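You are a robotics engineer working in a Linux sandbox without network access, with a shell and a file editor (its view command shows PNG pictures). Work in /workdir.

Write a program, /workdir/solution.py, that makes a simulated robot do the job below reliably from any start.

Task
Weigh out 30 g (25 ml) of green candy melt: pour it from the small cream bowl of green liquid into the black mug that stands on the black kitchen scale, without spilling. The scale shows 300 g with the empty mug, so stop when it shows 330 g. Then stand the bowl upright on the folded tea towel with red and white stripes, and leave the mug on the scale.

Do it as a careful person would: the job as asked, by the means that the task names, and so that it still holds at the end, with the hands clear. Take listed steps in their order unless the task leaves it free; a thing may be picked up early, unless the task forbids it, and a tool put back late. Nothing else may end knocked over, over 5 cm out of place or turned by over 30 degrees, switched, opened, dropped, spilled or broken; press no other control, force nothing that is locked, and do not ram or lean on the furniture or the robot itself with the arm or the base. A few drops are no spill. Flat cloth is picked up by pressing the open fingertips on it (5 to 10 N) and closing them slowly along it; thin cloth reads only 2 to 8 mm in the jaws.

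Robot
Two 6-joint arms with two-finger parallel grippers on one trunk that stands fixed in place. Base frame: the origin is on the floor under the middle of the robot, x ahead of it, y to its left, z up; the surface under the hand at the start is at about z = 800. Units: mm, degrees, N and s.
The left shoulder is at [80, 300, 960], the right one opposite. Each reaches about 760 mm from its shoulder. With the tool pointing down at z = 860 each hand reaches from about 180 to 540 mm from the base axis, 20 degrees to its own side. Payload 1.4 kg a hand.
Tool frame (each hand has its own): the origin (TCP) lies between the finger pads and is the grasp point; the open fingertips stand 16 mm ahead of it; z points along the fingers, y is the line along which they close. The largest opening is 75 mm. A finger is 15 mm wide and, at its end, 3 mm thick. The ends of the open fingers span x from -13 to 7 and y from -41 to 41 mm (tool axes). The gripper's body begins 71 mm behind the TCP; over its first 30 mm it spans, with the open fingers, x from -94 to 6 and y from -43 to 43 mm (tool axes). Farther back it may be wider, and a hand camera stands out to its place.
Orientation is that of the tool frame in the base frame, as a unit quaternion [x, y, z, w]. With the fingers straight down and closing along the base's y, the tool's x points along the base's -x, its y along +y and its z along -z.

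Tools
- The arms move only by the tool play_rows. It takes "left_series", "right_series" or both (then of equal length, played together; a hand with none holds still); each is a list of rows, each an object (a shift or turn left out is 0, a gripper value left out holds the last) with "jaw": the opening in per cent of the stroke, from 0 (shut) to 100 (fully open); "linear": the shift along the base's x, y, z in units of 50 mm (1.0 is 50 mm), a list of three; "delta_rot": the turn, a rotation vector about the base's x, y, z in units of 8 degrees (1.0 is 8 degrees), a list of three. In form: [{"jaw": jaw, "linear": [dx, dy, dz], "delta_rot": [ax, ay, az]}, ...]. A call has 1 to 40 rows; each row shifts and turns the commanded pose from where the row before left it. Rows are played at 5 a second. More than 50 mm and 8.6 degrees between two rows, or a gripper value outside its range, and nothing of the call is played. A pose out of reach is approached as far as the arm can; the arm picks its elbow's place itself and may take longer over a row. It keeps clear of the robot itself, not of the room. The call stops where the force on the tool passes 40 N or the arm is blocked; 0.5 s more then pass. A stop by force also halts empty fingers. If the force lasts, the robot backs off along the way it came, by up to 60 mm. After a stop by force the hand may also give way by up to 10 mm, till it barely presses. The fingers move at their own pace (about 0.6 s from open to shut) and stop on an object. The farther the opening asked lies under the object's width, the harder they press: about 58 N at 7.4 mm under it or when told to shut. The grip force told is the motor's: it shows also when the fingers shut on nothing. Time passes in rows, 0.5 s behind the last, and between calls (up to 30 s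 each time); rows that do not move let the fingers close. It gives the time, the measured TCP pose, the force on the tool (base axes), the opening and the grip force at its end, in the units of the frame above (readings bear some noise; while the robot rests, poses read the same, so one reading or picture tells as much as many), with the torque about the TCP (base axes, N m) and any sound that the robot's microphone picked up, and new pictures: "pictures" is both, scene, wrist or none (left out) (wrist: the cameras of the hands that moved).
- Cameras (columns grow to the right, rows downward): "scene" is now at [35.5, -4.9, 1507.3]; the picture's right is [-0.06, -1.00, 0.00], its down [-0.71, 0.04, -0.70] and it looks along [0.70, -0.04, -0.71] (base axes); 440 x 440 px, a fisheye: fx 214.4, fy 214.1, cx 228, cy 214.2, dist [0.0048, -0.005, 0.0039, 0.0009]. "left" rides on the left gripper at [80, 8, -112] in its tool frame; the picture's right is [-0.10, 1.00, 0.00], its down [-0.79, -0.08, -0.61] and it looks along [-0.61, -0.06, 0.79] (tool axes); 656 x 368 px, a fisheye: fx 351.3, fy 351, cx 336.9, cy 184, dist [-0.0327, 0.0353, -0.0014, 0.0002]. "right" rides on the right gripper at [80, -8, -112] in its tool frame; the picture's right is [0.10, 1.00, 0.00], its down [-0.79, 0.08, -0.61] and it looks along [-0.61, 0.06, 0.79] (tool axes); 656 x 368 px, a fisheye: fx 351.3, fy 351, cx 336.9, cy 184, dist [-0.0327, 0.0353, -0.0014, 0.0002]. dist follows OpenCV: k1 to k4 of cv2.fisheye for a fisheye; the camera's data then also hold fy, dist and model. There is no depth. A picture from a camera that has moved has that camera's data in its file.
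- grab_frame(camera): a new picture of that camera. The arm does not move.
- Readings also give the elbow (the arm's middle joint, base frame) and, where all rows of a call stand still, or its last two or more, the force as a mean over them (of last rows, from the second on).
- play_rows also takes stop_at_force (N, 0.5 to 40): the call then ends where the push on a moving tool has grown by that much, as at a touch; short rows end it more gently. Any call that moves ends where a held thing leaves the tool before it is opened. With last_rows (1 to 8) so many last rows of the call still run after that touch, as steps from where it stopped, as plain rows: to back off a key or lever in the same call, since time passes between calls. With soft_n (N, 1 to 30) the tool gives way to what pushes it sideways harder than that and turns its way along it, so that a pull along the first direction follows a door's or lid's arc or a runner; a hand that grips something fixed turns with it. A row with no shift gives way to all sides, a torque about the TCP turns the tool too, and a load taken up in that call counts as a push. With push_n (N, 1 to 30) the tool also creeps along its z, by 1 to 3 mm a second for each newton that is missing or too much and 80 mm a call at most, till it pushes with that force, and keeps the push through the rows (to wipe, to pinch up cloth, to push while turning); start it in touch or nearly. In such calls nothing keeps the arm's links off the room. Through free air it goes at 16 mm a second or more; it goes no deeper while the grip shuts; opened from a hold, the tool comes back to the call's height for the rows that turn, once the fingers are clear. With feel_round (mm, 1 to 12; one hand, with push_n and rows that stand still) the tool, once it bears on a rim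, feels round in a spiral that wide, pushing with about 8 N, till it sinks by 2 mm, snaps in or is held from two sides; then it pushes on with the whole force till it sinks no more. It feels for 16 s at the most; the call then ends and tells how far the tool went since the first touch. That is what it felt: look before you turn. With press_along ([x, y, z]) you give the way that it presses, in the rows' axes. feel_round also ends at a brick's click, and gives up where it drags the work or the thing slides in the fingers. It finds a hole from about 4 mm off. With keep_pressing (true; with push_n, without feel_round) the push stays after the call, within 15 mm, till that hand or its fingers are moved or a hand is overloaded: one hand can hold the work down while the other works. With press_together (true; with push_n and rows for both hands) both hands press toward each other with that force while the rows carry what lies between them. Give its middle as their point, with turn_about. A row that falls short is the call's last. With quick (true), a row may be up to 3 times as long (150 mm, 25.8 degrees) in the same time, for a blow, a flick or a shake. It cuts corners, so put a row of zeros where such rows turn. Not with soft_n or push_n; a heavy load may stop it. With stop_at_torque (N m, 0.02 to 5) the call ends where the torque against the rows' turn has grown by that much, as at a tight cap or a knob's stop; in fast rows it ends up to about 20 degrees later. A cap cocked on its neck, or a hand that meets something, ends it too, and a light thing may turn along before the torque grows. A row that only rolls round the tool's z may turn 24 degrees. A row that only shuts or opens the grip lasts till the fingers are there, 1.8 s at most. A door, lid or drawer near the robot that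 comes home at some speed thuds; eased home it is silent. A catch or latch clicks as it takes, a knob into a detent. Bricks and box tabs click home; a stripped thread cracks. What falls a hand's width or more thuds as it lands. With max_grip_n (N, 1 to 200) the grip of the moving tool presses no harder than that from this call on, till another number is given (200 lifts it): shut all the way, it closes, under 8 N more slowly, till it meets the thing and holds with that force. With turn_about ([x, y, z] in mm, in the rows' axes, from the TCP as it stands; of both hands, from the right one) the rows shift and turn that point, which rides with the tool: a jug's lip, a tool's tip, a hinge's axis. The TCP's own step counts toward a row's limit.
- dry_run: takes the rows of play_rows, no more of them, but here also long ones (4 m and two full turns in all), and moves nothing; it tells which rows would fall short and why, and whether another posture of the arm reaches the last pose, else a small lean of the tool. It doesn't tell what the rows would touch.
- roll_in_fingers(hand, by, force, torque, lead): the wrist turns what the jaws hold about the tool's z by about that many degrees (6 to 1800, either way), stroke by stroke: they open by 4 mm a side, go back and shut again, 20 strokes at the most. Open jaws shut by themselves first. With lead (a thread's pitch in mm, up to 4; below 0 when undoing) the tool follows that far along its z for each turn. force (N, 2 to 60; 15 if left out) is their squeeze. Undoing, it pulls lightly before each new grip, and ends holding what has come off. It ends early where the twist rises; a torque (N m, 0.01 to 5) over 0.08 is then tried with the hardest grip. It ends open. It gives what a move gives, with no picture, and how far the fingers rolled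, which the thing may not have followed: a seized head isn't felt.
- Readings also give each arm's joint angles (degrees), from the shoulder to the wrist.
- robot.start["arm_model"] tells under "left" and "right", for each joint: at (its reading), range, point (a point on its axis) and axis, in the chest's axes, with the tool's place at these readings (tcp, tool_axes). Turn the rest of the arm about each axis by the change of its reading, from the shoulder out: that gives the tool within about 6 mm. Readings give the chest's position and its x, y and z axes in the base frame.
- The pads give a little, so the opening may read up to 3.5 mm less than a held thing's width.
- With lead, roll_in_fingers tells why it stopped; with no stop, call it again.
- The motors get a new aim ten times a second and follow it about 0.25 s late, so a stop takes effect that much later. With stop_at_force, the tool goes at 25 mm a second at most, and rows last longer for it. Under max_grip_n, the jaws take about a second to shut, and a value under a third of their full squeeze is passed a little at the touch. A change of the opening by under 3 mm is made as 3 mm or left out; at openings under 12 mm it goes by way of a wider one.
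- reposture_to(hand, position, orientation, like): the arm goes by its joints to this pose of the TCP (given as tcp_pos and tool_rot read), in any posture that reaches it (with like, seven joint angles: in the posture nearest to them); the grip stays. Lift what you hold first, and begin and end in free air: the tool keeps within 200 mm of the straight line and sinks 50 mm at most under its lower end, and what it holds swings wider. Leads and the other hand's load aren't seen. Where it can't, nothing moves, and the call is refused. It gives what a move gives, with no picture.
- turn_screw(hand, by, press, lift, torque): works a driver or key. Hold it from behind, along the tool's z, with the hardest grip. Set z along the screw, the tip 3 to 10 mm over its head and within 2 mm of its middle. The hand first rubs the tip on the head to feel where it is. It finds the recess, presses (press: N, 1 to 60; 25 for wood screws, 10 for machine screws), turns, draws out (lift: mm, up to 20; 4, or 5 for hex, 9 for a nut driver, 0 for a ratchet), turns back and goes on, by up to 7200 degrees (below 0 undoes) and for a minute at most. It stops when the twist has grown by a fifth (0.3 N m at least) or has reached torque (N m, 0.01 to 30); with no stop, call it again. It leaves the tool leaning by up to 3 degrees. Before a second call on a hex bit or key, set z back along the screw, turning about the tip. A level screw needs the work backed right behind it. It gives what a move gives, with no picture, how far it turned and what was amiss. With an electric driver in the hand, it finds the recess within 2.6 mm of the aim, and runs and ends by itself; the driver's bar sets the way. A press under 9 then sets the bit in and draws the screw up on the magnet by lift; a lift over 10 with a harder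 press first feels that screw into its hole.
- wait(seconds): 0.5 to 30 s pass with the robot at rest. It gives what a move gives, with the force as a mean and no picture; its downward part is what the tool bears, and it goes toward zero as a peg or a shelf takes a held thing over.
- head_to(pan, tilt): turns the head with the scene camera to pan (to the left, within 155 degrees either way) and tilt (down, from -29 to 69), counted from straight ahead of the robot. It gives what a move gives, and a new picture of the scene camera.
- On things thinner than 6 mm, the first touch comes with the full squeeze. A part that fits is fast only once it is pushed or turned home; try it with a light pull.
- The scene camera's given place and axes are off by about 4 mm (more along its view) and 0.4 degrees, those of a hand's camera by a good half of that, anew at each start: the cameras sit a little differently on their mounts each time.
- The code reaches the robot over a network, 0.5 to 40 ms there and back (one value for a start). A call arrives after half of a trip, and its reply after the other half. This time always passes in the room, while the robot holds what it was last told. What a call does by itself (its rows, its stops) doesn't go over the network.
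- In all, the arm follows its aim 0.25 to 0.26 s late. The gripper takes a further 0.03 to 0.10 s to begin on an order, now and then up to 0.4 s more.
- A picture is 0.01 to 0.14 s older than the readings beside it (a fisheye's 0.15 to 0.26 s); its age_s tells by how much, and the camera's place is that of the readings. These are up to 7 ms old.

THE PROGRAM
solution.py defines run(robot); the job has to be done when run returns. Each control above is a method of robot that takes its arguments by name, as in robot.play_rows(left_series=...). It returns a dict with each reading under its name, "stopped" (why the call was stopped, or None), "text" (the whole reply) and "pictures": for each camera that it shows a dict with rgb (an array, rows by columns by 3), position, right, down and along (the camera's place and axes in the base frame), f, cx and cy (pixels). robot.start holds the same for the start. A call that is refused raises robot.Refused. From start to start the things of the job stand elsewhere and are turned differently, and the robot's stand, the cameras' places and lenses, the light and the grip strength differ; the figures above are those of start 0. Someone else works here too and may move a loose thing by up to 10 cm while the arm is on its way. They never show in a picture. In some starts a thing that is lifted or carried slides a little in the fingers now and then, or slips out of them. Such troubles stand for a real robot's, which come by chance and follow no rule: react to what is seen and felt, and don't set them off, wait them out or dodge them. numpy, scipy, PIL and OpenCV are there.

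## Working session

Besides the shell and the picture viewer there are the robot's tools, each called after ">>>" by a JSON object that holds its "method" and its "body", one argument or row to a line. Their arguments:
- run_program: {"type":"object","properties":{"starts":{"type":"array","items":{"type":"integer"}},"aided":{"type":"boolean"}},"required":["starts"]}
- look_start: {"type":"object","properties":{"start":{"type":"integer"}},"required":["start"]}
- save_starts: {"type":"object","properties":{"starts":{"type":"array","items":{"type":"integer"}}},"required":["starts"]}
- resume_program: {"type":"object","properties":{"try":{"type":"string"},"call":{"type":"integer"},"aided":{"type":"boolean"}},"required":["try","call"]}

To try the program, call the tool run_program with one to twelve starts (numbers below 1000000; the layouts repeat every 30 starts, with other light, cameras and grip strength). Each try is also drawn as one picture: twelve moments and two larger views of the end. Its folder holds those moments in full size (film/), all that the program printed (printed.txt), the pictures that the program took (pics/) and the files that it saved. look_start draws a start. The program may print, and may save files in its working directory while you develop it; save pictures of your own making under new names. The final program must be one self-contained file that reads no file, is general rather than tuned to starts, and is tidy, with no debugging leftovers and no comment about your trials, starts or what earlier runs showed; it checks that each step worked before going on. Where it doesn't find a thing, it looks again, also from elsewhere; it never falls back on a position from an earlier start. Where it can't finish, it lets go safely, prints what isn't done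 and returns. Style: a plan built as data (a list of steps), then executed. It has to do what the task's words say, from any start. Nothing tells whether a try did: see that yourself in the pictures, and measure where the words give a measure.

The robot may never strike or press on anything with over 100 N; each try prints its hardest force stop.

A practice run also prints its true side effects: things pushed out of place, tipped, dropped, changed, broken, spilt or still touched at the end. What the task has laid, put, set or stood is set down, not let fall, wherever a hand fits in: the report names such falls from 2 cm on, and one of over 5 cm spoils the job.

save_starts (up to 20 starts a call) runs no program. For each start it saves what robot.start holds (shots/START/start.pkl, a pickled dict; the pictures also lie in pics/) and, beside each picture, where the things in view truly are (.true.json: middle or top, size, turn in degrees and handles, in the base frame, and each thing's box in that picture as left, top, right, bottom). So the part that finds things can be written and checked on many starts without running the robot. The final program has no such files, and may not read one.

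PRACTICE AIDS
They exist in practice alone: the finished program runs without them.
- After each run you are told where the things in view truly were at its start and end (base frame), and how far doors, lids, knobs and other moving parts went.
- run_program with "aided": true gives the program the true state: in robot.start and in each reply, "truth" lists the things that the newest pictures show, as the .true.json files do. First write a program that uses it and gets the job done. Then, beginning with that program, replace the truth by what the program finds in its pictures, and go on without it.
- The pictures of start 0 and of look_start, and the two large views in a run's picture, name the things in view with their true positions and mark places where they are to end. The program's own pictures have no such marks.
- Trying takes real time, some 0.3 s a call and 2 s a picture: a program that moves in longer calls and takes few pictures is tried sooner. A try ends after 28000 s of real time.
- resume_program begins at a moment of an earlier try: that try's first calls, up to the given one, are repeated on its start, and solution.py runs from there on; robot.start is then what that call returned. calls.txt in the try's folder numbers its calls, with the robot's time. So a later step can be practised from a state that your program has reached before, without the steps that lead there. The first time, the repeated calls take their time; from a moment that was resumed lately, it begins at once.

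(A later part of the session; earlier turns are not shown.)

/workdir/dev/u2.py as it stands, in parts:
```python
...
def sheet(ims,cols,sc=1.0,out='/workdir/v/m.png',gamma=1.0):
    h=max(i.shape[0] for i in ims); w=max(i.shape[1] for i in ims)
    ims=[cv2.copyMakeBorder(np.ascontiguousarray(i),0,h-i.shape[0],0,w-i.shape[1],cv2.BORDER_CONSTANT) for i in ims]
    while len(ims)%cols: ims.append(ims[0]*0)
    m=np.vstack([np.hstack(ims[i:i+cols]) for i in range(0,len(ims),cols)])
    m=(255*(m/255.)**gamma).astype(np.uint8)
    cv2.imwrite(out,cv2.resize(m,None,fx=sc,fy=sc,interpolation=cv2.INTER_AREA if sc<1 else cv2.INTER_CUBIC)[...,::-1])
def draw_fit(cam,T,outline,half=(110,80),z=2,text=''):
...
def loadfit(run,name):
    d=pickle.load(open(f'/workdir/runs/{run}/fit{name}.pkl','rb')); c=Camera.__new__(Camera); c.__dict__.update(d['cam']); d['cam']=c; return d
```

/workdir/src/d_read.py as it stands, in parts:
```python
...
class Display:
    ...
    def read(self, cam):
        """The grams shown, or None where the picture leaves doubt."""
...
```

View /workdir/v/m.png

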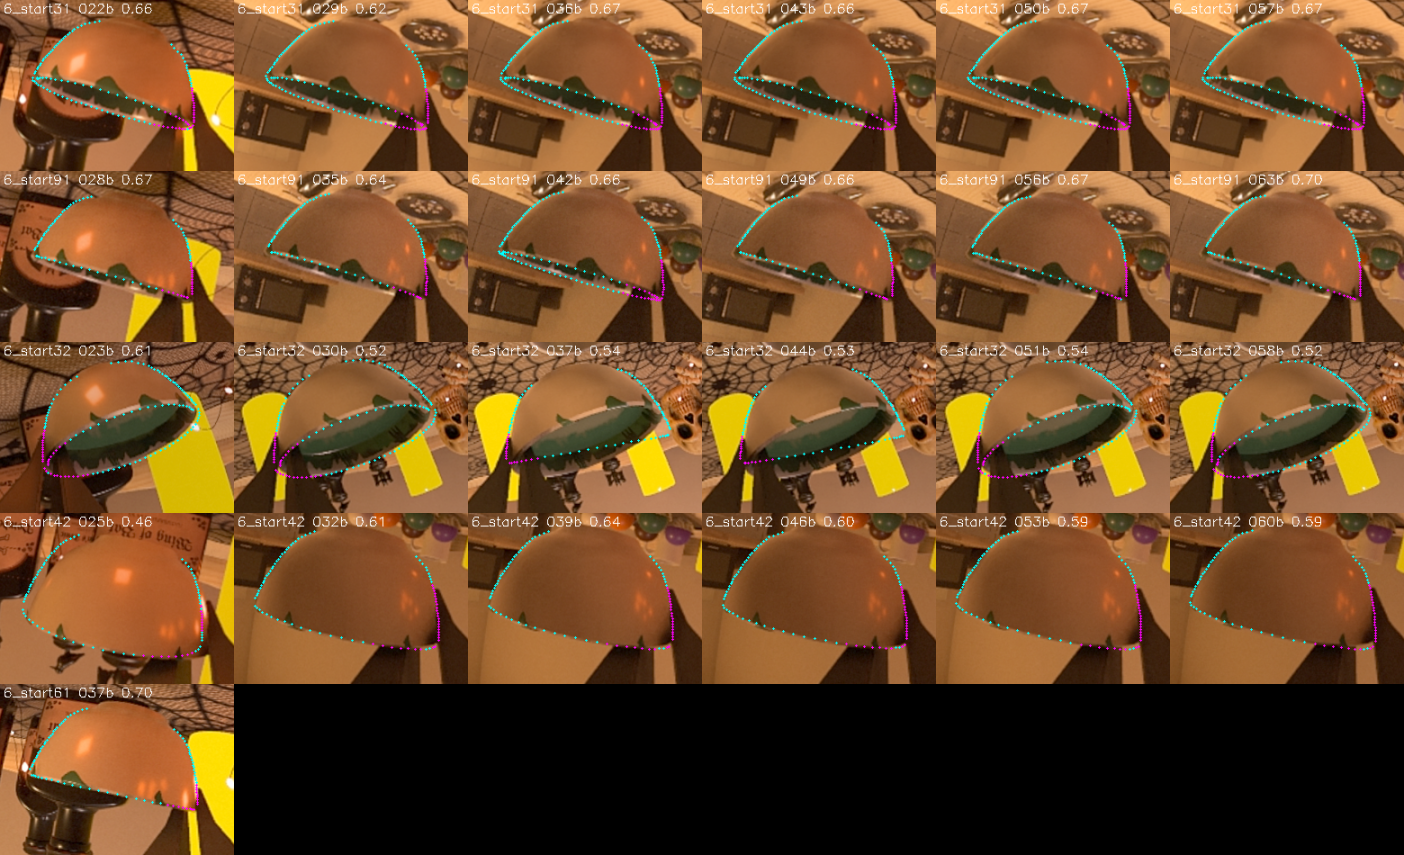

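```bash
cd /workdir; cat > dev/v3.py <<'E'
exec(open('/workdir/dev/u2.py').read())
ims=[]
for a in sys.argv[1:]:
    run,name=a.split(':'); d=loadfit(run,name); o=globals()[d['outline']]
    ims.append(draw_fit(d['cam'],d['M'],o,half=(115,85) ,z=2,text='%s %.2f'%(a,d['s'])))
    ims.append(draw_fit(d['cam'],d['M'],lambda e:[],half=(115,85) ,z=2))
sheet(ims,2,1.0,gamma=0.8)
E
python3 dev/v3.py 016_start62:009b 016_start62:012b 015_start26:024b
```

```text
(no output)
```

View /workdir/v/m.png

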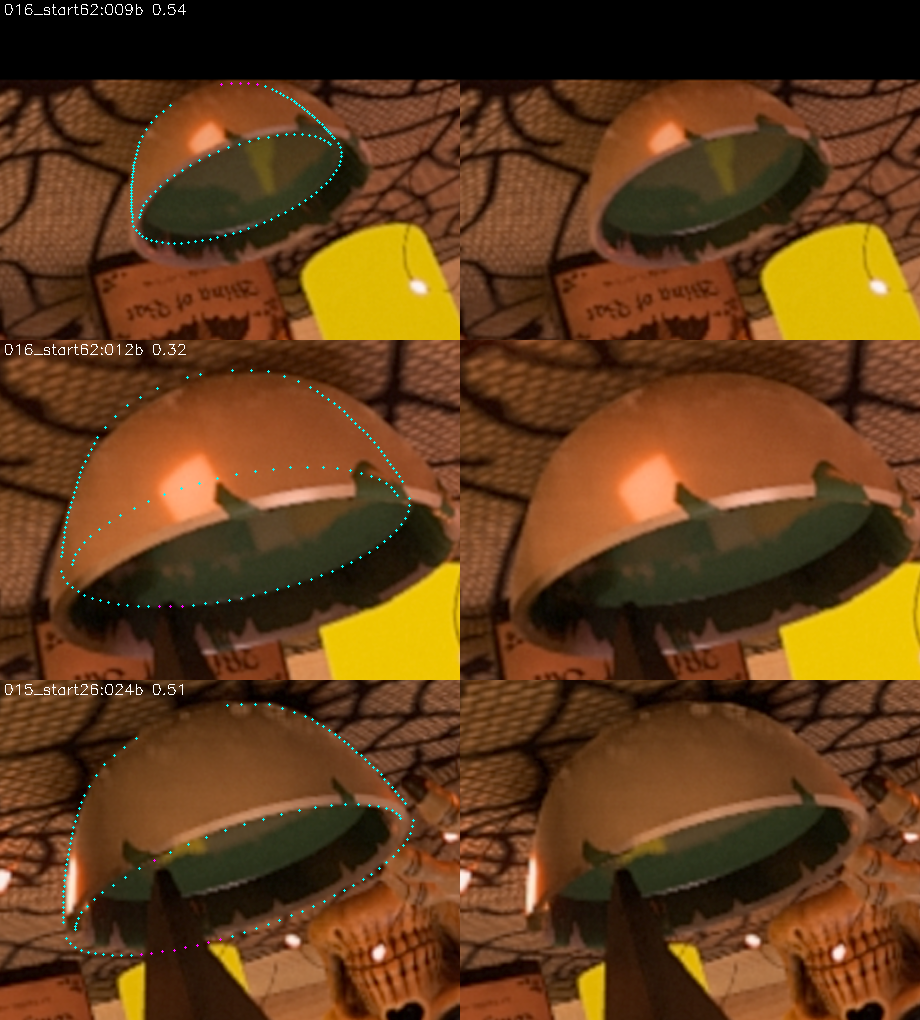

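```bash
cd /workdir; ls; ls src dev runs; wc -l src/*.py; cat src/a_base.py src/b_see.py
```

```text
dev
pics
runs
shots
solution.py
src
start0
v
dev:
arm.py
base.py
build.sh
e1.py
e2.py
e3.py
e4.py
e5.py
e6.py
e7.py
e8.py
mk.sh
mont.py
mv.py
plan.py
read.py
scene.py
see.py
t1.py
t10.py
t11.py
t12.py
t13.py
t14.py
t15.py
t16.py
t2.py
t3.py
t4.py
t5.py
t6.py
t7.py
t8.py
t9.py
u2.py
util.py
v1.py
v2.py
v3.py
wrap.py
x1.py
x2.py

runs:
003_start0
004_start0
005_start0
005_start12
005_start2
005_start20
006_start1
007_start1
007_start14
008_start1
009_start1
010_start1
011_start1
012_start1
012_start12
012_start2
012_start20
013_start12
013_start2
014_start1
014_start2
015_start2
015_start23
015_start26
016_start102
016_start31
016_start32
016_start42
016_start61
016_start62
016_start72
016_start91

src:
a_base.py
b_see.py
c_scene.py
d_read.py
e_arm.py
f_plan.py
g_job.py
  184 src/a_base.py
  178 src/b_see.py
  109 src/c_scene.py
  112 src/d_read.py
  124 src/e_arm.py
  212 src/f_plan.py
  337 src/g_job.py
 1256 total
"""Weighs green candy melt into the mug on the scale and stands the bowl on the tea towel.

One hand pinches the bowl's rim and pours; the camera of the other reads the scale.
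Lengths are in mm and angles in degrees; a pose is a 4 x 4 matrix.
"""
import collections
import copy
import functools
import itertools
import math

import cv2
import numpy as np
from scipy.spatial.transform import Rotation as Rot

EMPTY_GRAMS, WANTED_GRAMS = 300, 330

TABLE = 800.0
BOWL_R, BOWL_H, WALL_SLOPE = 40.5, 39.0, 16.5
BOWL_PROFILE = np.array([[40.5, -1.5], [39.3, -6], [37.85, -11], [35.8, -16],
                         [33.4, -21.5], [30.2, -27], [27.3, -30.5], [22, -34]])
MUG_R, MUG_H = 39.0, 95.0
SCALE_SIZE, SCALE_H = (220, 170), 18.0
DISPLAY_SIZE, DISPLAY_X = (24, 62), -86.0
TOWEL_SIDE, TOWEL_H = 160.0, 17.0
CANDLE_R = 38.0

UP = np.array([0.0, 0.0, 1.0])


class Setback(Exception):
    """A step did not work out."""


# ---------------------------------------------------------------- geometry

def unit(v):
    v = np.asarray(v, float)
    return v / np.linalg.norm(v)


def turn(axis, degrees):
    x, y, z = unit(axis)
    k = np.array([[0, -z, y], [z, 0, -x], [-y, x, 0]])
    a = math.radians(degrees)
    return np.eye(3) + math.sin(a) * k + (1 - math.cos(a)) * k @ k


def rotvec(R):
    return np.degrees(Rot.from_matrix(R).as_rotvec())


def from_rotvec(v):
    return Rot.from_rotvec(np.radians(v)).as_matrix()


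def pose(p=(0, 0, 0), R=np.eye(3)):
    T = np.eye(4)
    T[:3, 3], T[:3, :3] = p, R
    return T


def level(p, yaw):
    return pose(p, turn(UP, yaw))


def shifted(T, d):
    return pose(T[:3, 3] + d, T[:3, :3])


def apply(T, points):
    return np.asarray(points, float) @ T[:3, :3].T + T[:3, 3]


def blend(A, B, share):
    v = rotvec(B[:3, :3] @ A[:3, :3].T)
    return pose(A[:3, 3] + share * (B[:3, 3] - A[:3, 3]), from_rotvec(share * v) @ A[:3, :3])


def gap(A, B):
    """Distance and angle between two poses."""
    return np.linalg.norm(B[:3, 3] - A[:3, 3]), np.linalg.norm(rotvec(B[:3, :3] @ A[:3, :3].T))


def heading(a, b):
    return math.degrees(math.atan2(b[1] - a[1], b[0] - a[0]))


def along(yaw):
    return turn(UP, yaw)[:, 0]


def circle(r, z=0.0, n=72):
    a = (np.arange(n) + 0.5) * 2 * np.pi / n
    return np.stack([r * np.cos(a), r * np.sin(a), np.full(n, z)], 1)


def pointing_down(yaw, pitch):
    """Tool axes with the fingers pitched forward from straight down."""
    return turn(UP, yaw) @ turn([0, 1, 0], -pitch) @ np.diag([-1.0, 1.0, -1.0])


class Kinematics:
    """One arm's six moving joints, from the robot's arm model."""
    MOVING = [0, 1, 3, 4, 5, 6]

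    def __init__(self, start, hand):
        model = start["arm_model"][hand]
        chest = pose(start["chest position"], np.array(start["chest axes"], float).T)
        self.at = np.array(model["at"])[self.MOVING]
        self.low, self.high = np.array(model["range"])[self.MOVING].T
        self.points = apply(chest, np.array(model["point"])[self.MOVING])
        self.axes = np.array([unit(chest[:3, :3] @ model["axis"][i]) for i in self.MOVING])
        self.tool = chest @ pose(model["tcp"], np.array(model["tool_axes"]).T)
        self.tool[:3, :3] = Rot.from_matrix(self.tool[:3, :3]).as_matrix()
        self.shoulder = self.points[0]
        self.side = 1 if hand == "left" else -1

    def chain(self, q):
        """The tool's pose, and a point on and the way of each joint's axis."""
        T, points, axes = np.eye(4), [], []
        for point, axis, angle in zip(self.points, self.axes, q - self.at):
            points.append(apply(T, point))
            axes.append(T[:3, :3] @ axis)
            R = turn(axis, angle)
            T = T @ pose(point - R @ point, R)
        return T @ self.tool, np.array(points), np.array(axes)

    def forward(self, q):
        return self.chain(q)[0]

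    def inverse(self, goal, q, rounds=40):
        """Joint angles near q for a tool pose, and by how much they miss it."""
        for _ in range(rounds):
            T, points, axes = self.chain(q)
            error = np.r_[goal[:3, 3] - T[:3, 3], 200 * np.radians(rotvec(goal[:3, :3] @ T[:3, :3].T))]
            if np.linalg.norm(error) < 0.05:
                break
            J = np.vstack([np.cross(axes, T[:3, 3] - points).T, 200 * axes.T])
            step = np.degrees(J.T @ np.linalg.solve(J @ J.T + 25 * np.eye(6), error))
            q = np.clip(q + step * 20 / max(np.abs(step).max(), 20), self.low, self.high)
        return q, float(np.linalg.norm(error))


class Camera:
    """A fisheye picture with its place; `free` marks the pixels that nothing known hides."""

    def __init__(self, picture):
        self.rgb = picture["rgb"]
        self.p = np.array(picture["position"], float)
        self.R = Rot.from_matrix(np.array([picture[k] for k in ("right", "down", "along")], float).T).as_matrix()
        self.f = np.array([picture["f"], picture.get("fy", picture["f"])], float)
        self.c = np.array([picture["cx"], picture["cy"]], float)
        self.k = np.array(picture.get("dist", np.zeros(4)), float)
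        self.free = np.pad(np.ones(np.subtract(self.rgb.shape[:2], 6), np.float32), 3)

    def placed(self, T):
        cam = copy.copy(self)
        cam.p, cam.R, cam.free = T[:3, 3], T[:3, :3], self.free.copy()
        return cam

    def bend(self, angle):
        return angle * np.polyval(np.r_[self.k[::-1], 1], angle * angle)

    def project(self, points):
        v = (np.asarray(points, float) - self.p) @ self.R
        r = np.hypot(v[..., 0], v[..., 1]) + 1e-12
        return v[..., :2] * (self.bend(np.arctan2(r, v[..., 2])) / r)[..., None] * self.f + self.c

    def rays(self, uv):
        m = (np.asarray(uv, float) - self.c) / self.f
        angle = bent = np.hypot(m[..., 0], m[..., 1]) + 1e-12
        for _ in range(8):
            angle = angle - (self.bend(angle) - bent)
        return np.concatenate([m * (np.sin(angle) / bent)[..., None], np.cos(angle)[..., None]], -1) @ self.R.T

    def on_level(self, uv, z):
        rays = self.rays(uv)
        return self.p + rays * ((z - self.p[2]) / rays[..., 2])[..., None]

    def hide_behind(self, corners):
        hull = cv2.convexHull(self.project(corners).round().astype(np.int32))
        cv2.fillConvexPoly(self.free, hull, 0)
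        cv2.polylines(self.free, [hull], True, 0, 7)


# ---------------------------------------------------------------- outlines in a hand's picture

FINGER = np.array([[-44.5, 0, -40.5], [-6.5, 0, 14.4], [6.8, 0, 14],
                   [6.8, 2.5, 13.1], [6.8, 7.2, -13.4], [6.8, 21.1, -46.5]])


def sample(img, uv):
    uv = np.asarray(uv, np.float32)
    flat = uv.reshape(-1, uv.shape[-2], 2)
    out = cv2.remap(img, flat[..., 0], flat[..., 1], cv2.INTER_LINEAR, borderMode=cv2.BORDER_REPLICATE)
    return out.reshape(uv.shape[:-1] + img.shape[2:])


def log_colour(rgb, blur=0.7):
    return np.log(cv2.GaussianBlur(rgb.astype(np.float32), (0, 0), blur) + 12)


def edge_layers(rgb):
    """Log red, green and blue, a greenness that is freed of the room's colour cast, and smoothness."""
    colour = log_colour(rgb)
    green = colour[..., 1] - colour[..., 0]
    green = green - np.median(green[rgb.max(2) > 40]) - 0.3
    yellow = (rgb[..., 0] > 150) & (rgb[..., 1] > 130)
    green = np.where(yellow, np.minimum(green, -0.1), green)
    rough = cv2.GaussianBlur(np.hypot(*np.gradient(colour.mean(2))), (0, 0), 2)
    return np.dstack([colour, green, np.clip(1.6 - rough / 0.06, 0.1, 1)]).astype(np.float32)


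def fingers(width):
    """The corners of both fingers in the tool frame."""
    return [FINGER * [1, s, 1] + [0, s * width / 2, 0] for s in (-1, 1)]


def camera_shift(cam, width):
    """How far a hand's camera, given in the tool frame, sits off its place, from the fingers' outline."""
    points, ways = [], []
    for corners in fingers(width):
        for a, b, n in zip(corners, corners[1:], (12, 3, 1, 8, 9)):
            points += [a + (i + 0.5) / n * (b - a) for i in range(n)]
            ways += [unit(b - a)] * n
    points = np.array(points)
    t = cam.project(points + 0.1 * np.array(ways)) - cam.project(points)
    normals = np.c_[t[:, 1], -t[:, 0]] / np.linalg.norm(t, axis=1)[:, None]
    best = np.zeros(3)
    for step, count, blur, half in ((0.8, 9, 1.3, 2.0), (0.25, 5, 0.7, 1.0)):
        g = np.arange(-count, count + 1) * step
        grid = best + np.stack(np.meshgrid(g, g, 1.4 * g), -1).reshape(-1, 3)
        img = np.sqrt(cv2.GaussianBlur(cam.rgb.astype(np.float32), (0, 0), blur))
        uv = cam.project(points - grid[:, None])
        edge = np.linalg.norm(sample(img, uv + half * normals) - sample(img, uv - half * normals), axis=-1)
        best = grid[(np.sqrt(edge).mean(1) - 0.0004 * (grid ** 2).sum(1)).argmax()]
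    return best


def rim_contour(eye, radius, tube, sign):
    """Points and normals of a round rim's outer (sign 1) or inner (-1) outline, and how near each is to the eye."""
    middle, out = circle(radius, -tube), circle(1.0)
    normals = np.cross(np.cross(UP, out), middle - eye)
    normals *= -sign / np.linalg.norm(normals, axis=1)[:, None]
    return middle + tube * normals, normals, (out @ eye) / np.hypot(*eye[:2])


def belly_contour(eye, flank):
    """Points and normals of the outline of the bowl's outer wall on one flank (1 or -1)."""
    radii, heights = BOWL_PROFILE.T
    z = np.linspace(heights[0] - 1, heights[-1] + 0.5, 30)
    r, slope = np.interp(-z, -heights, radii), np.interp(-z, -heights, np.gradient(radii, heights))
    cosine = (r + slope * (eye[2] - z)) / np.hypot(*eye[:2])
    z, r, slope, cosine = (v[abs(cosine) < 1] for v in (z, r, slope, cosine))
    a = math.atan2(eye[1], eye[0]) + flank * np.arccos(cosine)
    normals = np.c_[np.cos(a), np.sin(a), -slope] / np.hypot(1, slope)[:, None]
    return np.c_[r * np.cos(a), r * np.sin(a), z], normals


def any_edge(inside, outside, deep):
    return 0.8 * np.linalg.norm((inside - outside)[..., :3], axis=-1)


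def wall_edge(inside, outside, deep):
    return np.minimum(any_edge(inside, outside, deep), 0.8) * deep[..., 4] ** 2


def bright_edge(inside, outside, deep):
    return 1.3 * (inside - outside)[..., :3].mean(-1)


def edge_to_green(inside, outside, deep):
    return 0.8 * (outside - inside)[..., 3] + 0.4 * (inside - outside)[..., 0]


def bowl_outline(eye):
    """The bowl's outline, seen from eye in its frame, as parts of (points, normals, kind of edge)."""
    parts = [(*belly_contour(eye, flank), wall_edge) for flank in (-1, 1)]
    points, normals, near = rim_contour(eye, BOWL_R - 1.3, 1.3, -1)
    if eye[2] < 0.06 * np.linalg.norm(eye):
        return parts + [(points[near > 0.35], normals[near > 0.35], wall_edge)]
    parts.append((points[near > 0.25], normals[near > 0.25], edge_to_green))
    points, normals, near = rim_contour(eye, BOWL_R - 1.3, 1.3, 1)
    return parts + [(points[near < 0.25], normals[near < 0.25], bright_edge)]


def mug_outline(eye):
    points, normals, near = rim_contour(eye, MUG_R - 1.6, 1.0, 1)
    return [(points[near > 0.1], normals[near > 0.1], bright_edge),
            (points[near < 0.1], normals[near < 0.1], any_edge),
            (*rim_contour(eye, MUG_R - 1.6, 1.0, -1)[:2], bright_edge)]


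def drawn(cam, T, outline):
    """An outline's parts at pose T as (points, their pixels, normals in the picture, kind of edge)."""
    for points, normals, kind in outline(apply(np.linalg.inv(T), cam.p)):
        if len(points):
            uv = cam.project(apply(T, points))
            n = cam.project(apply(T, points + 0.1 * normals)) - uv
            yield points, uv, n / (np.linalg.norm(n, axis=1)[:, None] + 1e-12), kind


def edge_strength(cam, layers, uv, n, kind, half):
    return kind(*(sample(layers, uv + d * n) for d in (-half, half, -7))) * sample(cam.free, uv)


def search_outline(cam, layers, T, outline, span):
    """The likeliest places of an outline within span of T."""
    layers = cv2.GaussianBlur(layers, (0, 0), 1.2)
    away, middle = np.linalg.norm(T[:3, 3] - cam.p), cam.project(T[:3, 3])
    pixels = span / away * cam.f[0]
    s = np.linspace(-pixels, pixels, 2 * math.ceil(pixels / 2.5) + 1)
    grid = np.stack(np.meshgrid(s, s), -1).reshape(-1, 2)
    found = []
    for far in away * np.exp(np.linspace(-span, span, 2 * math.ceil(span / away / 0.035) + 1) / away):
        score = sum(np.clip(edge_strength(cam, layers, uv[::2] + grid[:, None], n[::2], kind, 2.0), -0.2, 0.5).sum(1)
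                    for _, uv, n, kind in drawn(cam, pose(cam.p + cam.rays(middle) * far, T[:3, :3]), outline))
        found.append((score.max(), pose(cam.p + cam.rays(middle + grid[score.argmax()]) * far, T[:3, :3])))
    return [M for _, M in sorted(found, key=lambda f: -f[0])[:4]]


def fit_outline(cam, layers, T, outline, prior):
    """The pose near T at which a round thing's outline lies best on the edges, and how well its parts do."""
    def moved(x):
        return pose(T[:3, 3] + x[:3], from_rotvec(T[:3, :2] @ x[3:]) @ T[:3, :3])

    def miss(M):
        return ((cam.project(apply(M, points)) - edges) * normals).sum(1)

    for reach in (7, 5, 3, 2.5):
        s, parts = np.arange(-reach, reach + 0.01, 0.25), []
        for points, uv, n, kind in drawn(cam, T, outline):
            e = edge_strength(cam, layers, uv[:, None] + s[:, None] * n[:, None], n[:, None], kind, 1.0)
            k = (e * np.exp(-0.5 * (s / reach) ** 2)).argmax(1)
            seen = sample(cam.free, uv) > 0.9
            parts.append((points, uv + s[k, None] * n, n, np.clip(e[np.arange(len(k)), k] / 0.4, 0, 1) * seen, seen))
        points, edges, normals, weight, seen = map(np.concatenate, zip(*parts))
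        for _ in range(4):
            trust = weight / np.hypot(1, 4 * miss(T) / reach)
            here, *near = (np.r_[trust * miss(M), prior(M)] for M in [T, *map(moved, 0.01 * np.eye(5))])
            T = moved(np.linalg.lstsq((near - here).T / 0.01, -here, rcond=None)[0])
    good = np.minimum(2 * weight, 1) * np.exp(-0.5 * miss(T) ** 2)
    cuts = np.cumsum([len(part[0]) for part in parts])[:-1]
    shares = [g.sum() / max(v.sum(), 0.7 * len(v)) for g, v in zip(np.split(good, cuts), np.split(seen, cuts))]
    return T, float(np.prod(shares) ** (1 / len(shares)))


def shows_green(cam, bowl):
    """Whether the opening of a bowl at this pose looks green."""
    spots = np.vstack([circle(r, 0.0, 12) for r in (8, 16, 24)])
    return np.mean(sample(edge_layers(cam.rgb), cam.project(apply(bowl, spots)))[:, 3] > -0.1) > 0.5


def locate(cam, T, outline, span, tilt=2.0):
    """Pose and fit (0 to 1) of a round thing expected within span of T and tilted from it by about tilt."""
    def prior(M):
        return np.r_[np.degrees(M[:3, 2] - T[:3, 2]) / tilt, 2 * (M[:3, 3] - T[:3, 3]) / span]

    layers = edge_layers(cam.rgb)
    fits = [fit_outline(cam, layers, M, outline, prior) for M in [T] + search_outline(cam, layers, T, outline, span)]
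    return max(fits, key=lambda f: f[1] - 0.005 * (prior(f[0]) ** 2).sum())
```

```bash
cd /workdir; cat src/e_arm.py src/f_plan.py
```

```text
# ---------------------------------------------------------------- moving the arms

class Link:
    """The robot's controls, with the newest value of each reading."""

    def __init__(self, robot):
        self.robot, self.readings = robot, dict(robot.start)

    def call(self, control, **arguments):
        try:
            reply = getattr(self.robot, control)(**arguments)
        except self.robot.Refused as refusal:
            raise Setback(f"{control} was refused: {refusal}")
        self.readings.update(reply)
        return reply


class Arm:
    """One arm. It keeps apart where it was told to go (aim) and where its soft joints got to (pose)."""
    FRICTION = np.array([0.25, 0.8, 0.5, 0.45, 0.45, 0.4])

    def __init__(self, link, hand):
        self.link, self.hand = link, hand
        self.kin = Kinematics(link.readings, hand)
        self.aim_at_pose()
        self.lens = Camera(link.readings["pictures"][hand])
        self.mount = np.linalg.inv(self.pose) @ pose(self.lens.p, self.lens.R)
        self.mount[:3, 3] += camera_shift(self.lens.placed(self.mount), self.width)

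    def reading(self, name):
        return self.link.readings[f"{self.hand}_{name}"]

    @property
    def width(self):
        return self.reading("width")

    @property
    def pose(self):
        return pose(self.reading("tcp_pos"), Rot.from_quat(self.reading("tool_rot")).as_matrix())

    @property
    def q(self):
        return self.kin.inverse(self.pose, np.array(self.reading("joint angles"))[Kinematics.MOVING])[0]

    def aim_at_pose(self):
        self.aim, self.q_aim, self.slack = self.pose, self.q, np.zeros(6)

    def camera_at(self, tool):
        return self.lens.placed(tool @ self.mount)

    def look(self, settle=True):
        if settle:
            self.link.call("wait", seconds=0.5)
        cam = self.camera_at(self.pose)
        cam.rgb = self.link.call("grab_frame", camera=self.hand)["pictures"][self.hand]["rgb"]
        for corners in fingers(self.width):
            cam.hide_behind(apply(self.pose, corners))
        return cam

    def play(self, poses, jaws=None):
        for first in range(0, len(poses), 40):
            part, rows = poses[first:first + 40], []
            for i, (A, B) in enumerate(zip([self.aim] + part, part)):
                rows.append({"linear": ((B[:3, 3] - A[:3, 3]) / 50).tolist(),
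                             "delta_rot": (rotvec(B[:3, :3] @ A[:3, :3].T) / 8).tolist()})
                if jaws is not None:
                    rows[-1]["jaw"] = float(jaws[min(first + i, len(jaws) - 1)])
            lag = self.q_aim - self.q
            stopped = self.link.call("play_rows", **{self.hand + "_series": rows})["stopped"]
            if stopped:
                self.aim_at_pose()
                raise Setback(f"the {self.hand} arm was stopped: {stopped}")
            self.aim, self.q_aim = part[-1], self.kin.inverse(part[-1], self.q)[0]
            self.slack = np.clip(self.slack + self.q_aim - self.q - lag, -self.FRICTION, self.FRICTION)

    @staticmethod
    def eased(seconds):
        count = max(1, math.ceil(7.5 * seconds))
        s = np.arange(1, count + 1) / count
        return s * s * (3 - 2 * s)

    def line(self, goal, speed=120, spin=25, jaws=None):
        distance, angle = gap(self.aim, goal)
        self.play([blend(self.aim, goal, s) for s in self.eased(max(distance / speed, angle / spin))], jaws)

    def swing(self, q):
        distance, angle = gap(self.aim, self.kin.forward(q))
        seconds = max(np.abs(q - self.q_aim).max() / 25, distance / 140, angle / 25)
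        self.play([self.kin.forward(self.q_aim + s * (q - self.q_aim)) for s in self.eased(seconds)])

    def set_jaws(self, jaws):
        self.play([self.aim] * len(jaws), jaws)

    def nudge(self, goal, speed, jaws=None):
        """Aims so that the joints, friction and all, come to rest at the goal."""
        step = self.kin.inverse(goal, self.q)[0] - self.q
        extra = self.FRICTION * np.clip(step / 0.25, -1, 1) - self.slack
        self.line(self.kin.forward(self.q_aim + step + extra), speed, jaws=jaws)

    def trim(self, shift, loose):
        """Shifts the tool a little with the wrist alone; along the way `loose` it may end anywhere."""
        T, points, axes = self.kin.chain(self.q)
        across, wrist, step = np.eye(3) - np.outer(loose, loose), slice(3, 5), np.zeros(6)
        J = np.radians(across @ np.cross(axes, T[:3, 3] - points).T)
        step[wrist] = np.linalg.lstsq(J[:, wrist], across @ shift, rcond=None)[0]
        step += np.where(abs(step) > 0.2, 0.5 * (self.FRICTION * np.sign(step) - self.slack), 0)
        self.line(self.kin.forward(self.q_aim + step), 20)

    def rise(self):
        """Lifts the empty hand over all that stands near, pitching it forward where the reach asks for it."""
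        p = self.aim[:3, 3]
        axis = along(heading(self.kin.shoulder, p) + 90)
        goals = [pose([p[0], p[1], FREE_HEIGHT], turn(axis, -pitch) @ self.aim[:3, :3]) for pitch in range(0, 41, 5)]
        if p[2] < FREE_HEIGHT - 5:
            self.line(next((T for T in goals if trace(self.kin, [T], self.q)), goals[0]), 80)

    def park(self):
        goal = pose([300, 400 * self.kin.side, FREE_HEIGHT + 15], pointing_down(15 * self.kin.side, 15))
        if gap(self.aim, goal)[0] > 1:
            self.swing(self.kin.inverse(goal, EASY_POSTURE)[0])
        if self.width < 70:
            self.set_jaws([100] * 4)


# ---------------------------------------------------------------- choosing poses

FREE_HEIGHT, CARRY_HEIGHT = TABLE + 185, TABLE + 225
PINCH_DEPTH, LEANS = 15.0, range(24, 63, 2)
LIP_PAST_MIDDLE, POUR_CLEARANCE, DRY_TILT, FULL_TILT = 8.0, 18.0, 8.0, 60.0
EASY_POSTURE = np.array([0.0, 30.0, 90.0, 20.0, 90.0, 0.0])
BOWL_HULL = np.vstack([circle(r, z, 24) for r, z in [(BOWL_R, 0), *BOWL_PROFILE, (20, -BOWL_H)]])
HAND_BALLS = np.array([[88, 0, -123, 20], [50, 0, -124, 12], [-3, 18, 5, 10], [-3, -18, 5, 10],
                       [-18, 22, -35, 22], [-18, -22, -35, 22], [-20, 25, -86, 30], [-20, -25, -86, 30],
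                       [-66, 25, -86, 32], [-66, -25, -86, 32], [-44, 0, -135, 42], [-44, 0, -185, 45]], float)
TRUNK_AND_TABLE = [[0, 0, 2000, 100], [500, 0, TABLE + 30, 2000]]


def hand_balls(tool):
    return np.c_[apply(tool, HAND_BALLS[:, :3]), HAND_BALLS[:, 3]]


def balls(kin, q):
    """Balls (x, y, z, radius) that cover a hand and its arm."""
    tool, points, _ = kin.chain(q)
    links = np.vstack([np.linspace(points[1], points[2], 5), np.linspace(points[2], points[3], 5)])
    return np.vstack([hand_balls(tool), np.c_[links, np.full(10, 48.0)]])


def room(spheres, posts):
    """The least gap between balls and upright posts (x, y, top, radius)."""
    posts = np.asarray(posts, float)[:, None]
    beside = np.hypot(spheres[:, 0] - posts[..., 0], spheres[:, 1] - posts[..., 1]) - posts[..., 3]
    over = spheres[:, 2] - posts[..., 2]
    distance = np.where((beside > 0) & (over > 0), np.hypot(beside, over), np.maximum(beside, over))
    return float((distance - spheres[:, 3]).min())


def handle_posts(mug):
    """Posts that cover the mug's handle, whichever way it points."""
    return [[*(mug - 12 * UP), MUG_R + 24], [*(mug - 30 * UP), MUG_R + 38]]


def apart(a, b):
    """The least gap between two sets of balls."""
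    return float((np.linalg.norm(a[:, None, :3] - b[:, :3], axis=2) - a[:, None, 3] - b[:, 3]).min())


def joint_room(kin, q):
    """Degrees to the nearest joint limit or to a nearly straight elbow."""
    return float(min((q - kin.low).min(), (kin.high - q).min(), q[2] - 18))


def trace(kin, poses, q=EASY_POSTURE):
    """Joint angles along straight lines through the poses, or None where they leave the arm's reach."""
    path = []
    for A, B in zip(poses[:1] + poses, poses):
        distance, angle = gap(A, B)
        count = max(1, math.ceil(max(distance / 35, angle / 12)))
        for i in range(1, count + 1):
            q, miss = kin.inverse(blend(A, B, i / count), q, 25)
            if miss > 0.5 or joint_room(kin, q) < 5:
                return None
            path.append(q)
    return path


def cheapest(options, what):
    """The option (cost, ...) that costs least, without its cost."""
    if not options:
        raise Setback(f"found no way to {what}")
    return min(options, key=lambda option: option[0])[1:]


def pinch(side, lean):
    """The tool's pose in the bowl's frame (origin mid rim), astride the wall on its left (1) or right (-1)."""
    out, forward = np.array([0.0, side, 0.0]), np.array([1.0, 0.0, 0.0])
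    slope, lean = math.radians(WALL_SLOPE), math.radians(lean)
    down_wall = -math.cos(slope) * UP - math.sin(slope) * out
    y = side * (math.cos(slope) * out - math.sin(slope) * UP)
    z = math.cos(lean) * down_wall + math.sin(lean) * forward
    tips = ((BOWL_R - 1.8) * out + (PINCH_DEPTH - FINGER[2, 0] * math.sin(lean)) * down_wall
            + 0.5 * PINCH_DEPTH * math.tan(lean) * forward)
    return pose(tips - FINGER[2, 2] * z, np.array([np.cross(y, z), y, z]).T)


def approach(kin, bowl, lean):
    """Tool poses on the way to the pinch: in free air, where the camera has a good look, just over the rim, on it."""
    grasp, way = bowl @ pinch(kin.side, lean), heading(kin.shoulder, bowl[:3, 3])

    def raised(back, rise, nod):
        return pose(grasp[:3, 3] - (back + 2.5 * nod) * along(way) + rise * UP, turn(along(way + 90), nod) @ grasp[:3, :3])

    return [raised(90, 150, max(0, lean - 44)), raised(68, 52, max(0, lean - 44)), raised(13, 27, 0), grasp]


def plan_grasp(arms, rim, mug, posts):
    """The arm, the fingers' lean and the bowl frame's heading for pinching the rim on that arm's outer side."""
    @functools.lru_cache(None)
    def pour_cost(arm, lean):
        return min([cost for cost, _ in pour_headings(arm.kin, pinch(arm.kin.side, lean), mug)], default=math.inf)

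    options = []
    for swings in ((20, 30, 40), (-10, 0, 10, 50, 60, 70)):
        for arm, swing, lean in itertools.product(arms, swings, LEANS):
            yaw = heading(arm.kin.shoulder, rim) + arm.kin.side * swing
            poses = [shifted(T, 8 * UP) for T in approach(arm.kin, level(rim, yaw), lean)]
            path = trace(arm.kin, poses[-1:]) and trace(arm.kin, poses)
            swept = path and np.vstack([balls(arm.kin, q) for q in path])
            if path and room(swept, posts) > 8 and pour_cost(arm, lean) < math.inf:
                cost = (0.4 * abs(lean - 38) + 0.6 * max(0, lean - 54) + 0.8 * max(0, 38 - path[-1][2])
                        + 0.3 * max(0, 45 - room(swept, posts)) + 0.2 * max(0, 20 - room(swept, handle_posts(mug)))
                        + 0.05 * abs(swing - 30) + 0.4 * pour_cost(arm, lean))
                options.append((cost, arm, lean, yaw))
        if options:
            break
    return cheapest(options, "reach the bowl")


def bent_elbow_lean(arm, bowl, lean, margin):
    """The least lean from this one on that leaves the elbow well bent, even if the bowl stands farther by margin."""
    farther = shifted(bowl, margin * along(heading(arm.kin.shoulder, bowl[:3, 3])))
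    for lean in range(lean, LEANS[-1] + 1):
        path = trace(arm.kin, [farther @ pinch(arm.kin.side, lean)], arm.q)
        if path and path[0][2] > 34:
            break
    return lean


def pour_pose(mug, yaw, side, tilt):
    """The bowl's pose, tipped away from the fingers, with both its lip and its foot over the mug's mouth.

    A slow stream clings to the outer wall and drips off farther down, so the lip goes past the mug's middle.
    """
    tipped = level(np.zeros(3), yaw) @ pose(R=turn([1, 0, 0], side * tilt)) @ pose([0, side * BOWL_R, 0])
    height = POUR_CLEARANCE - apply(tipped, BOWL_HULL)[:, 2].min()
    return shifted(tipped, mug + height * UP - side * LIP_PAST_MIDDLE * along(yaw + 90))


def pour_headings(kin, grip, mug):
    """The bowl's headings at which the arm can tip it over the mug, as (cost, heading)."""
    options = []
    for swing in range(-40, 61, 10):
        yaw = heading(kin.shoulder, mug) + kin.side * swing
        poses = [pour_pose(mug, yaw, kin.side, tilt) for tilt in (0, 30, FULL_TILT)]
        path = trace(kin, [B @ grip for B in [shifted(poses[0], 50 * UP)] + poses])
        if path:
            tight = min(min(joint_room(kin, q), 170 - q[2]) for q in path)
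            options.append((max(0, 30 - tight) + 0.1 * abs(swing - 10), yaw))
    return options


def plan_peek(arm, grip, mug, yaw):
    """A pose of the bowl beside the mug at which the holding hand's camera sees the mug's whole rim."""
    side, options = arm.kin.side, []
    ring = mug + np.vstack([circle(MUG_R, n=24), circle(MUG_R + 10, n=24)])
    for short, back, rise in itertools.product((45, 65, 85), (0, 20, 40), (0, 8, 16)):
        B = shifted(pour_pose(mug, yaw, side, DRY_TILT - 2), side * short * along(yaw + 90) - back * along(yaw) + rise * UP)
        if trace(arm.kin, [shifted(B, 45 * UP) @ grip, B @ grip]):
            cam = arm.camera_at(B @ grip)
            cam.hide_behind(apply(B, BOWL_HULL))
            options.append((-sample(cam.free, cam.project(ring)).mean() - 0.003 * rise + 0.0005 * (back + short), B))
    return cheapest(options, "look at the mug")[0]


def plan_aside(kin, grip, start):
    """A pose of the held bowl that leaves the scene camera's view of the table free."""
    options = []
    for bearing, distance, swing in itertools.product((28, 20), (400, 450, 500), (0, 20)):
        spot = kin.shoulder + distance * along(kin.side * bearing)
        B = level([spot[0], spot[1], CARRY_HEIGHT], kin.side * (bearing + swing))
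        if trace(kin, [start @ grip, B @ grip]):
            options.append((gap(start, B)[0] - 20 * bearing, B))
    return cheapest(options, "hold the bowl aside")[0]


def plan_set_down(kin, grip, spot, posts):
    """The bowl's heading at which the arm can stand it on the spot."""
    options = []
    for swing in range(-30, 61, 10):
        yaw = heading(kin.shoulder, spot) + kin.side * swing
        down = level(spot + BOWL_H * UP, yaw) @ grip
        path = trace(kin, [shifted(down, 150 * UP), shifted(down, -10 * UP)])
        free = min(room(balls(kin, q), posts) for q in path) if path else -99
        if free > -5:
            tight = min(joint_room(kin, q) for q in path)
            options.append((max(0, 25 - tight) + 0.5 * max(0, 50 - free) + 0.1 * abs(swing - 20), yaw))
    return cheapest(options, "set the bowl down")[0]


def plan_view(arm, display, others, posts, tried):
    """Joint angles, unlike those tried, at which this hand's camera reads the display clear of the other arm."""
    def clearance(spheres):
        return min(room(spheres, posts + TRUNK_AND_TABLE), apart(spheres, others) - 5)

    kin, options = arm.kin, []
    camera_axes = turn([0, 1, 0], 16) @ np.array([[0, 0, 1], [-1, 0, 0], [0, -1, 0]])
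    views = [(distance / math.sin(math.radians(slope)), distance, slope)
             for distance in (200, 230, 260, 290) for slope in (35, 45, 55, 65, 75)]
    for coarseness, distance, slope in sorted(views):
        for bearing, roll in itertools.product(range(70, 181, 15), range(0, 360, 30)):
            sight = turn(UP, kin.side * bearing + 180) @ turn([0, 1, 0], slope)
            eye = display - distance * sight[:, 0]
            tool = pose(eye, sight @ turn([1, 0, 0], roll) @ camera_axes) @ np.linalg.inv(arm.mount)
            in_sight = apart(np.c_[np.linspace(eye, display, 8)[:6], np.full(6, 35)], others) > 0
            path = in_sight and clearance(hand_balls(tool)) > 25 and trace(kin, [tool])
            free = path and clearance(np.vstack([balls(kin, q) for q in np.linspace(arm.q_aim, path[0], 12)]))
            if path and free > 25:
                q = path[0]
                cost = (0.1 * coarseness + 0.4 * max(0, 55 - free) + 0.5 * max(0, 20 - joint_room(kin, q))
                        + 0.3 * max(0, -10 - q[1]) + sum(max(0, 40 - np.abs(q - old).max()) for old in tried))
                options.append((cost, q))
        if any(cost < 0.1 * coarseness + 2 for cost, _ in options):
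            break
    return cheapest(options, "see the scale's display")[0]
```

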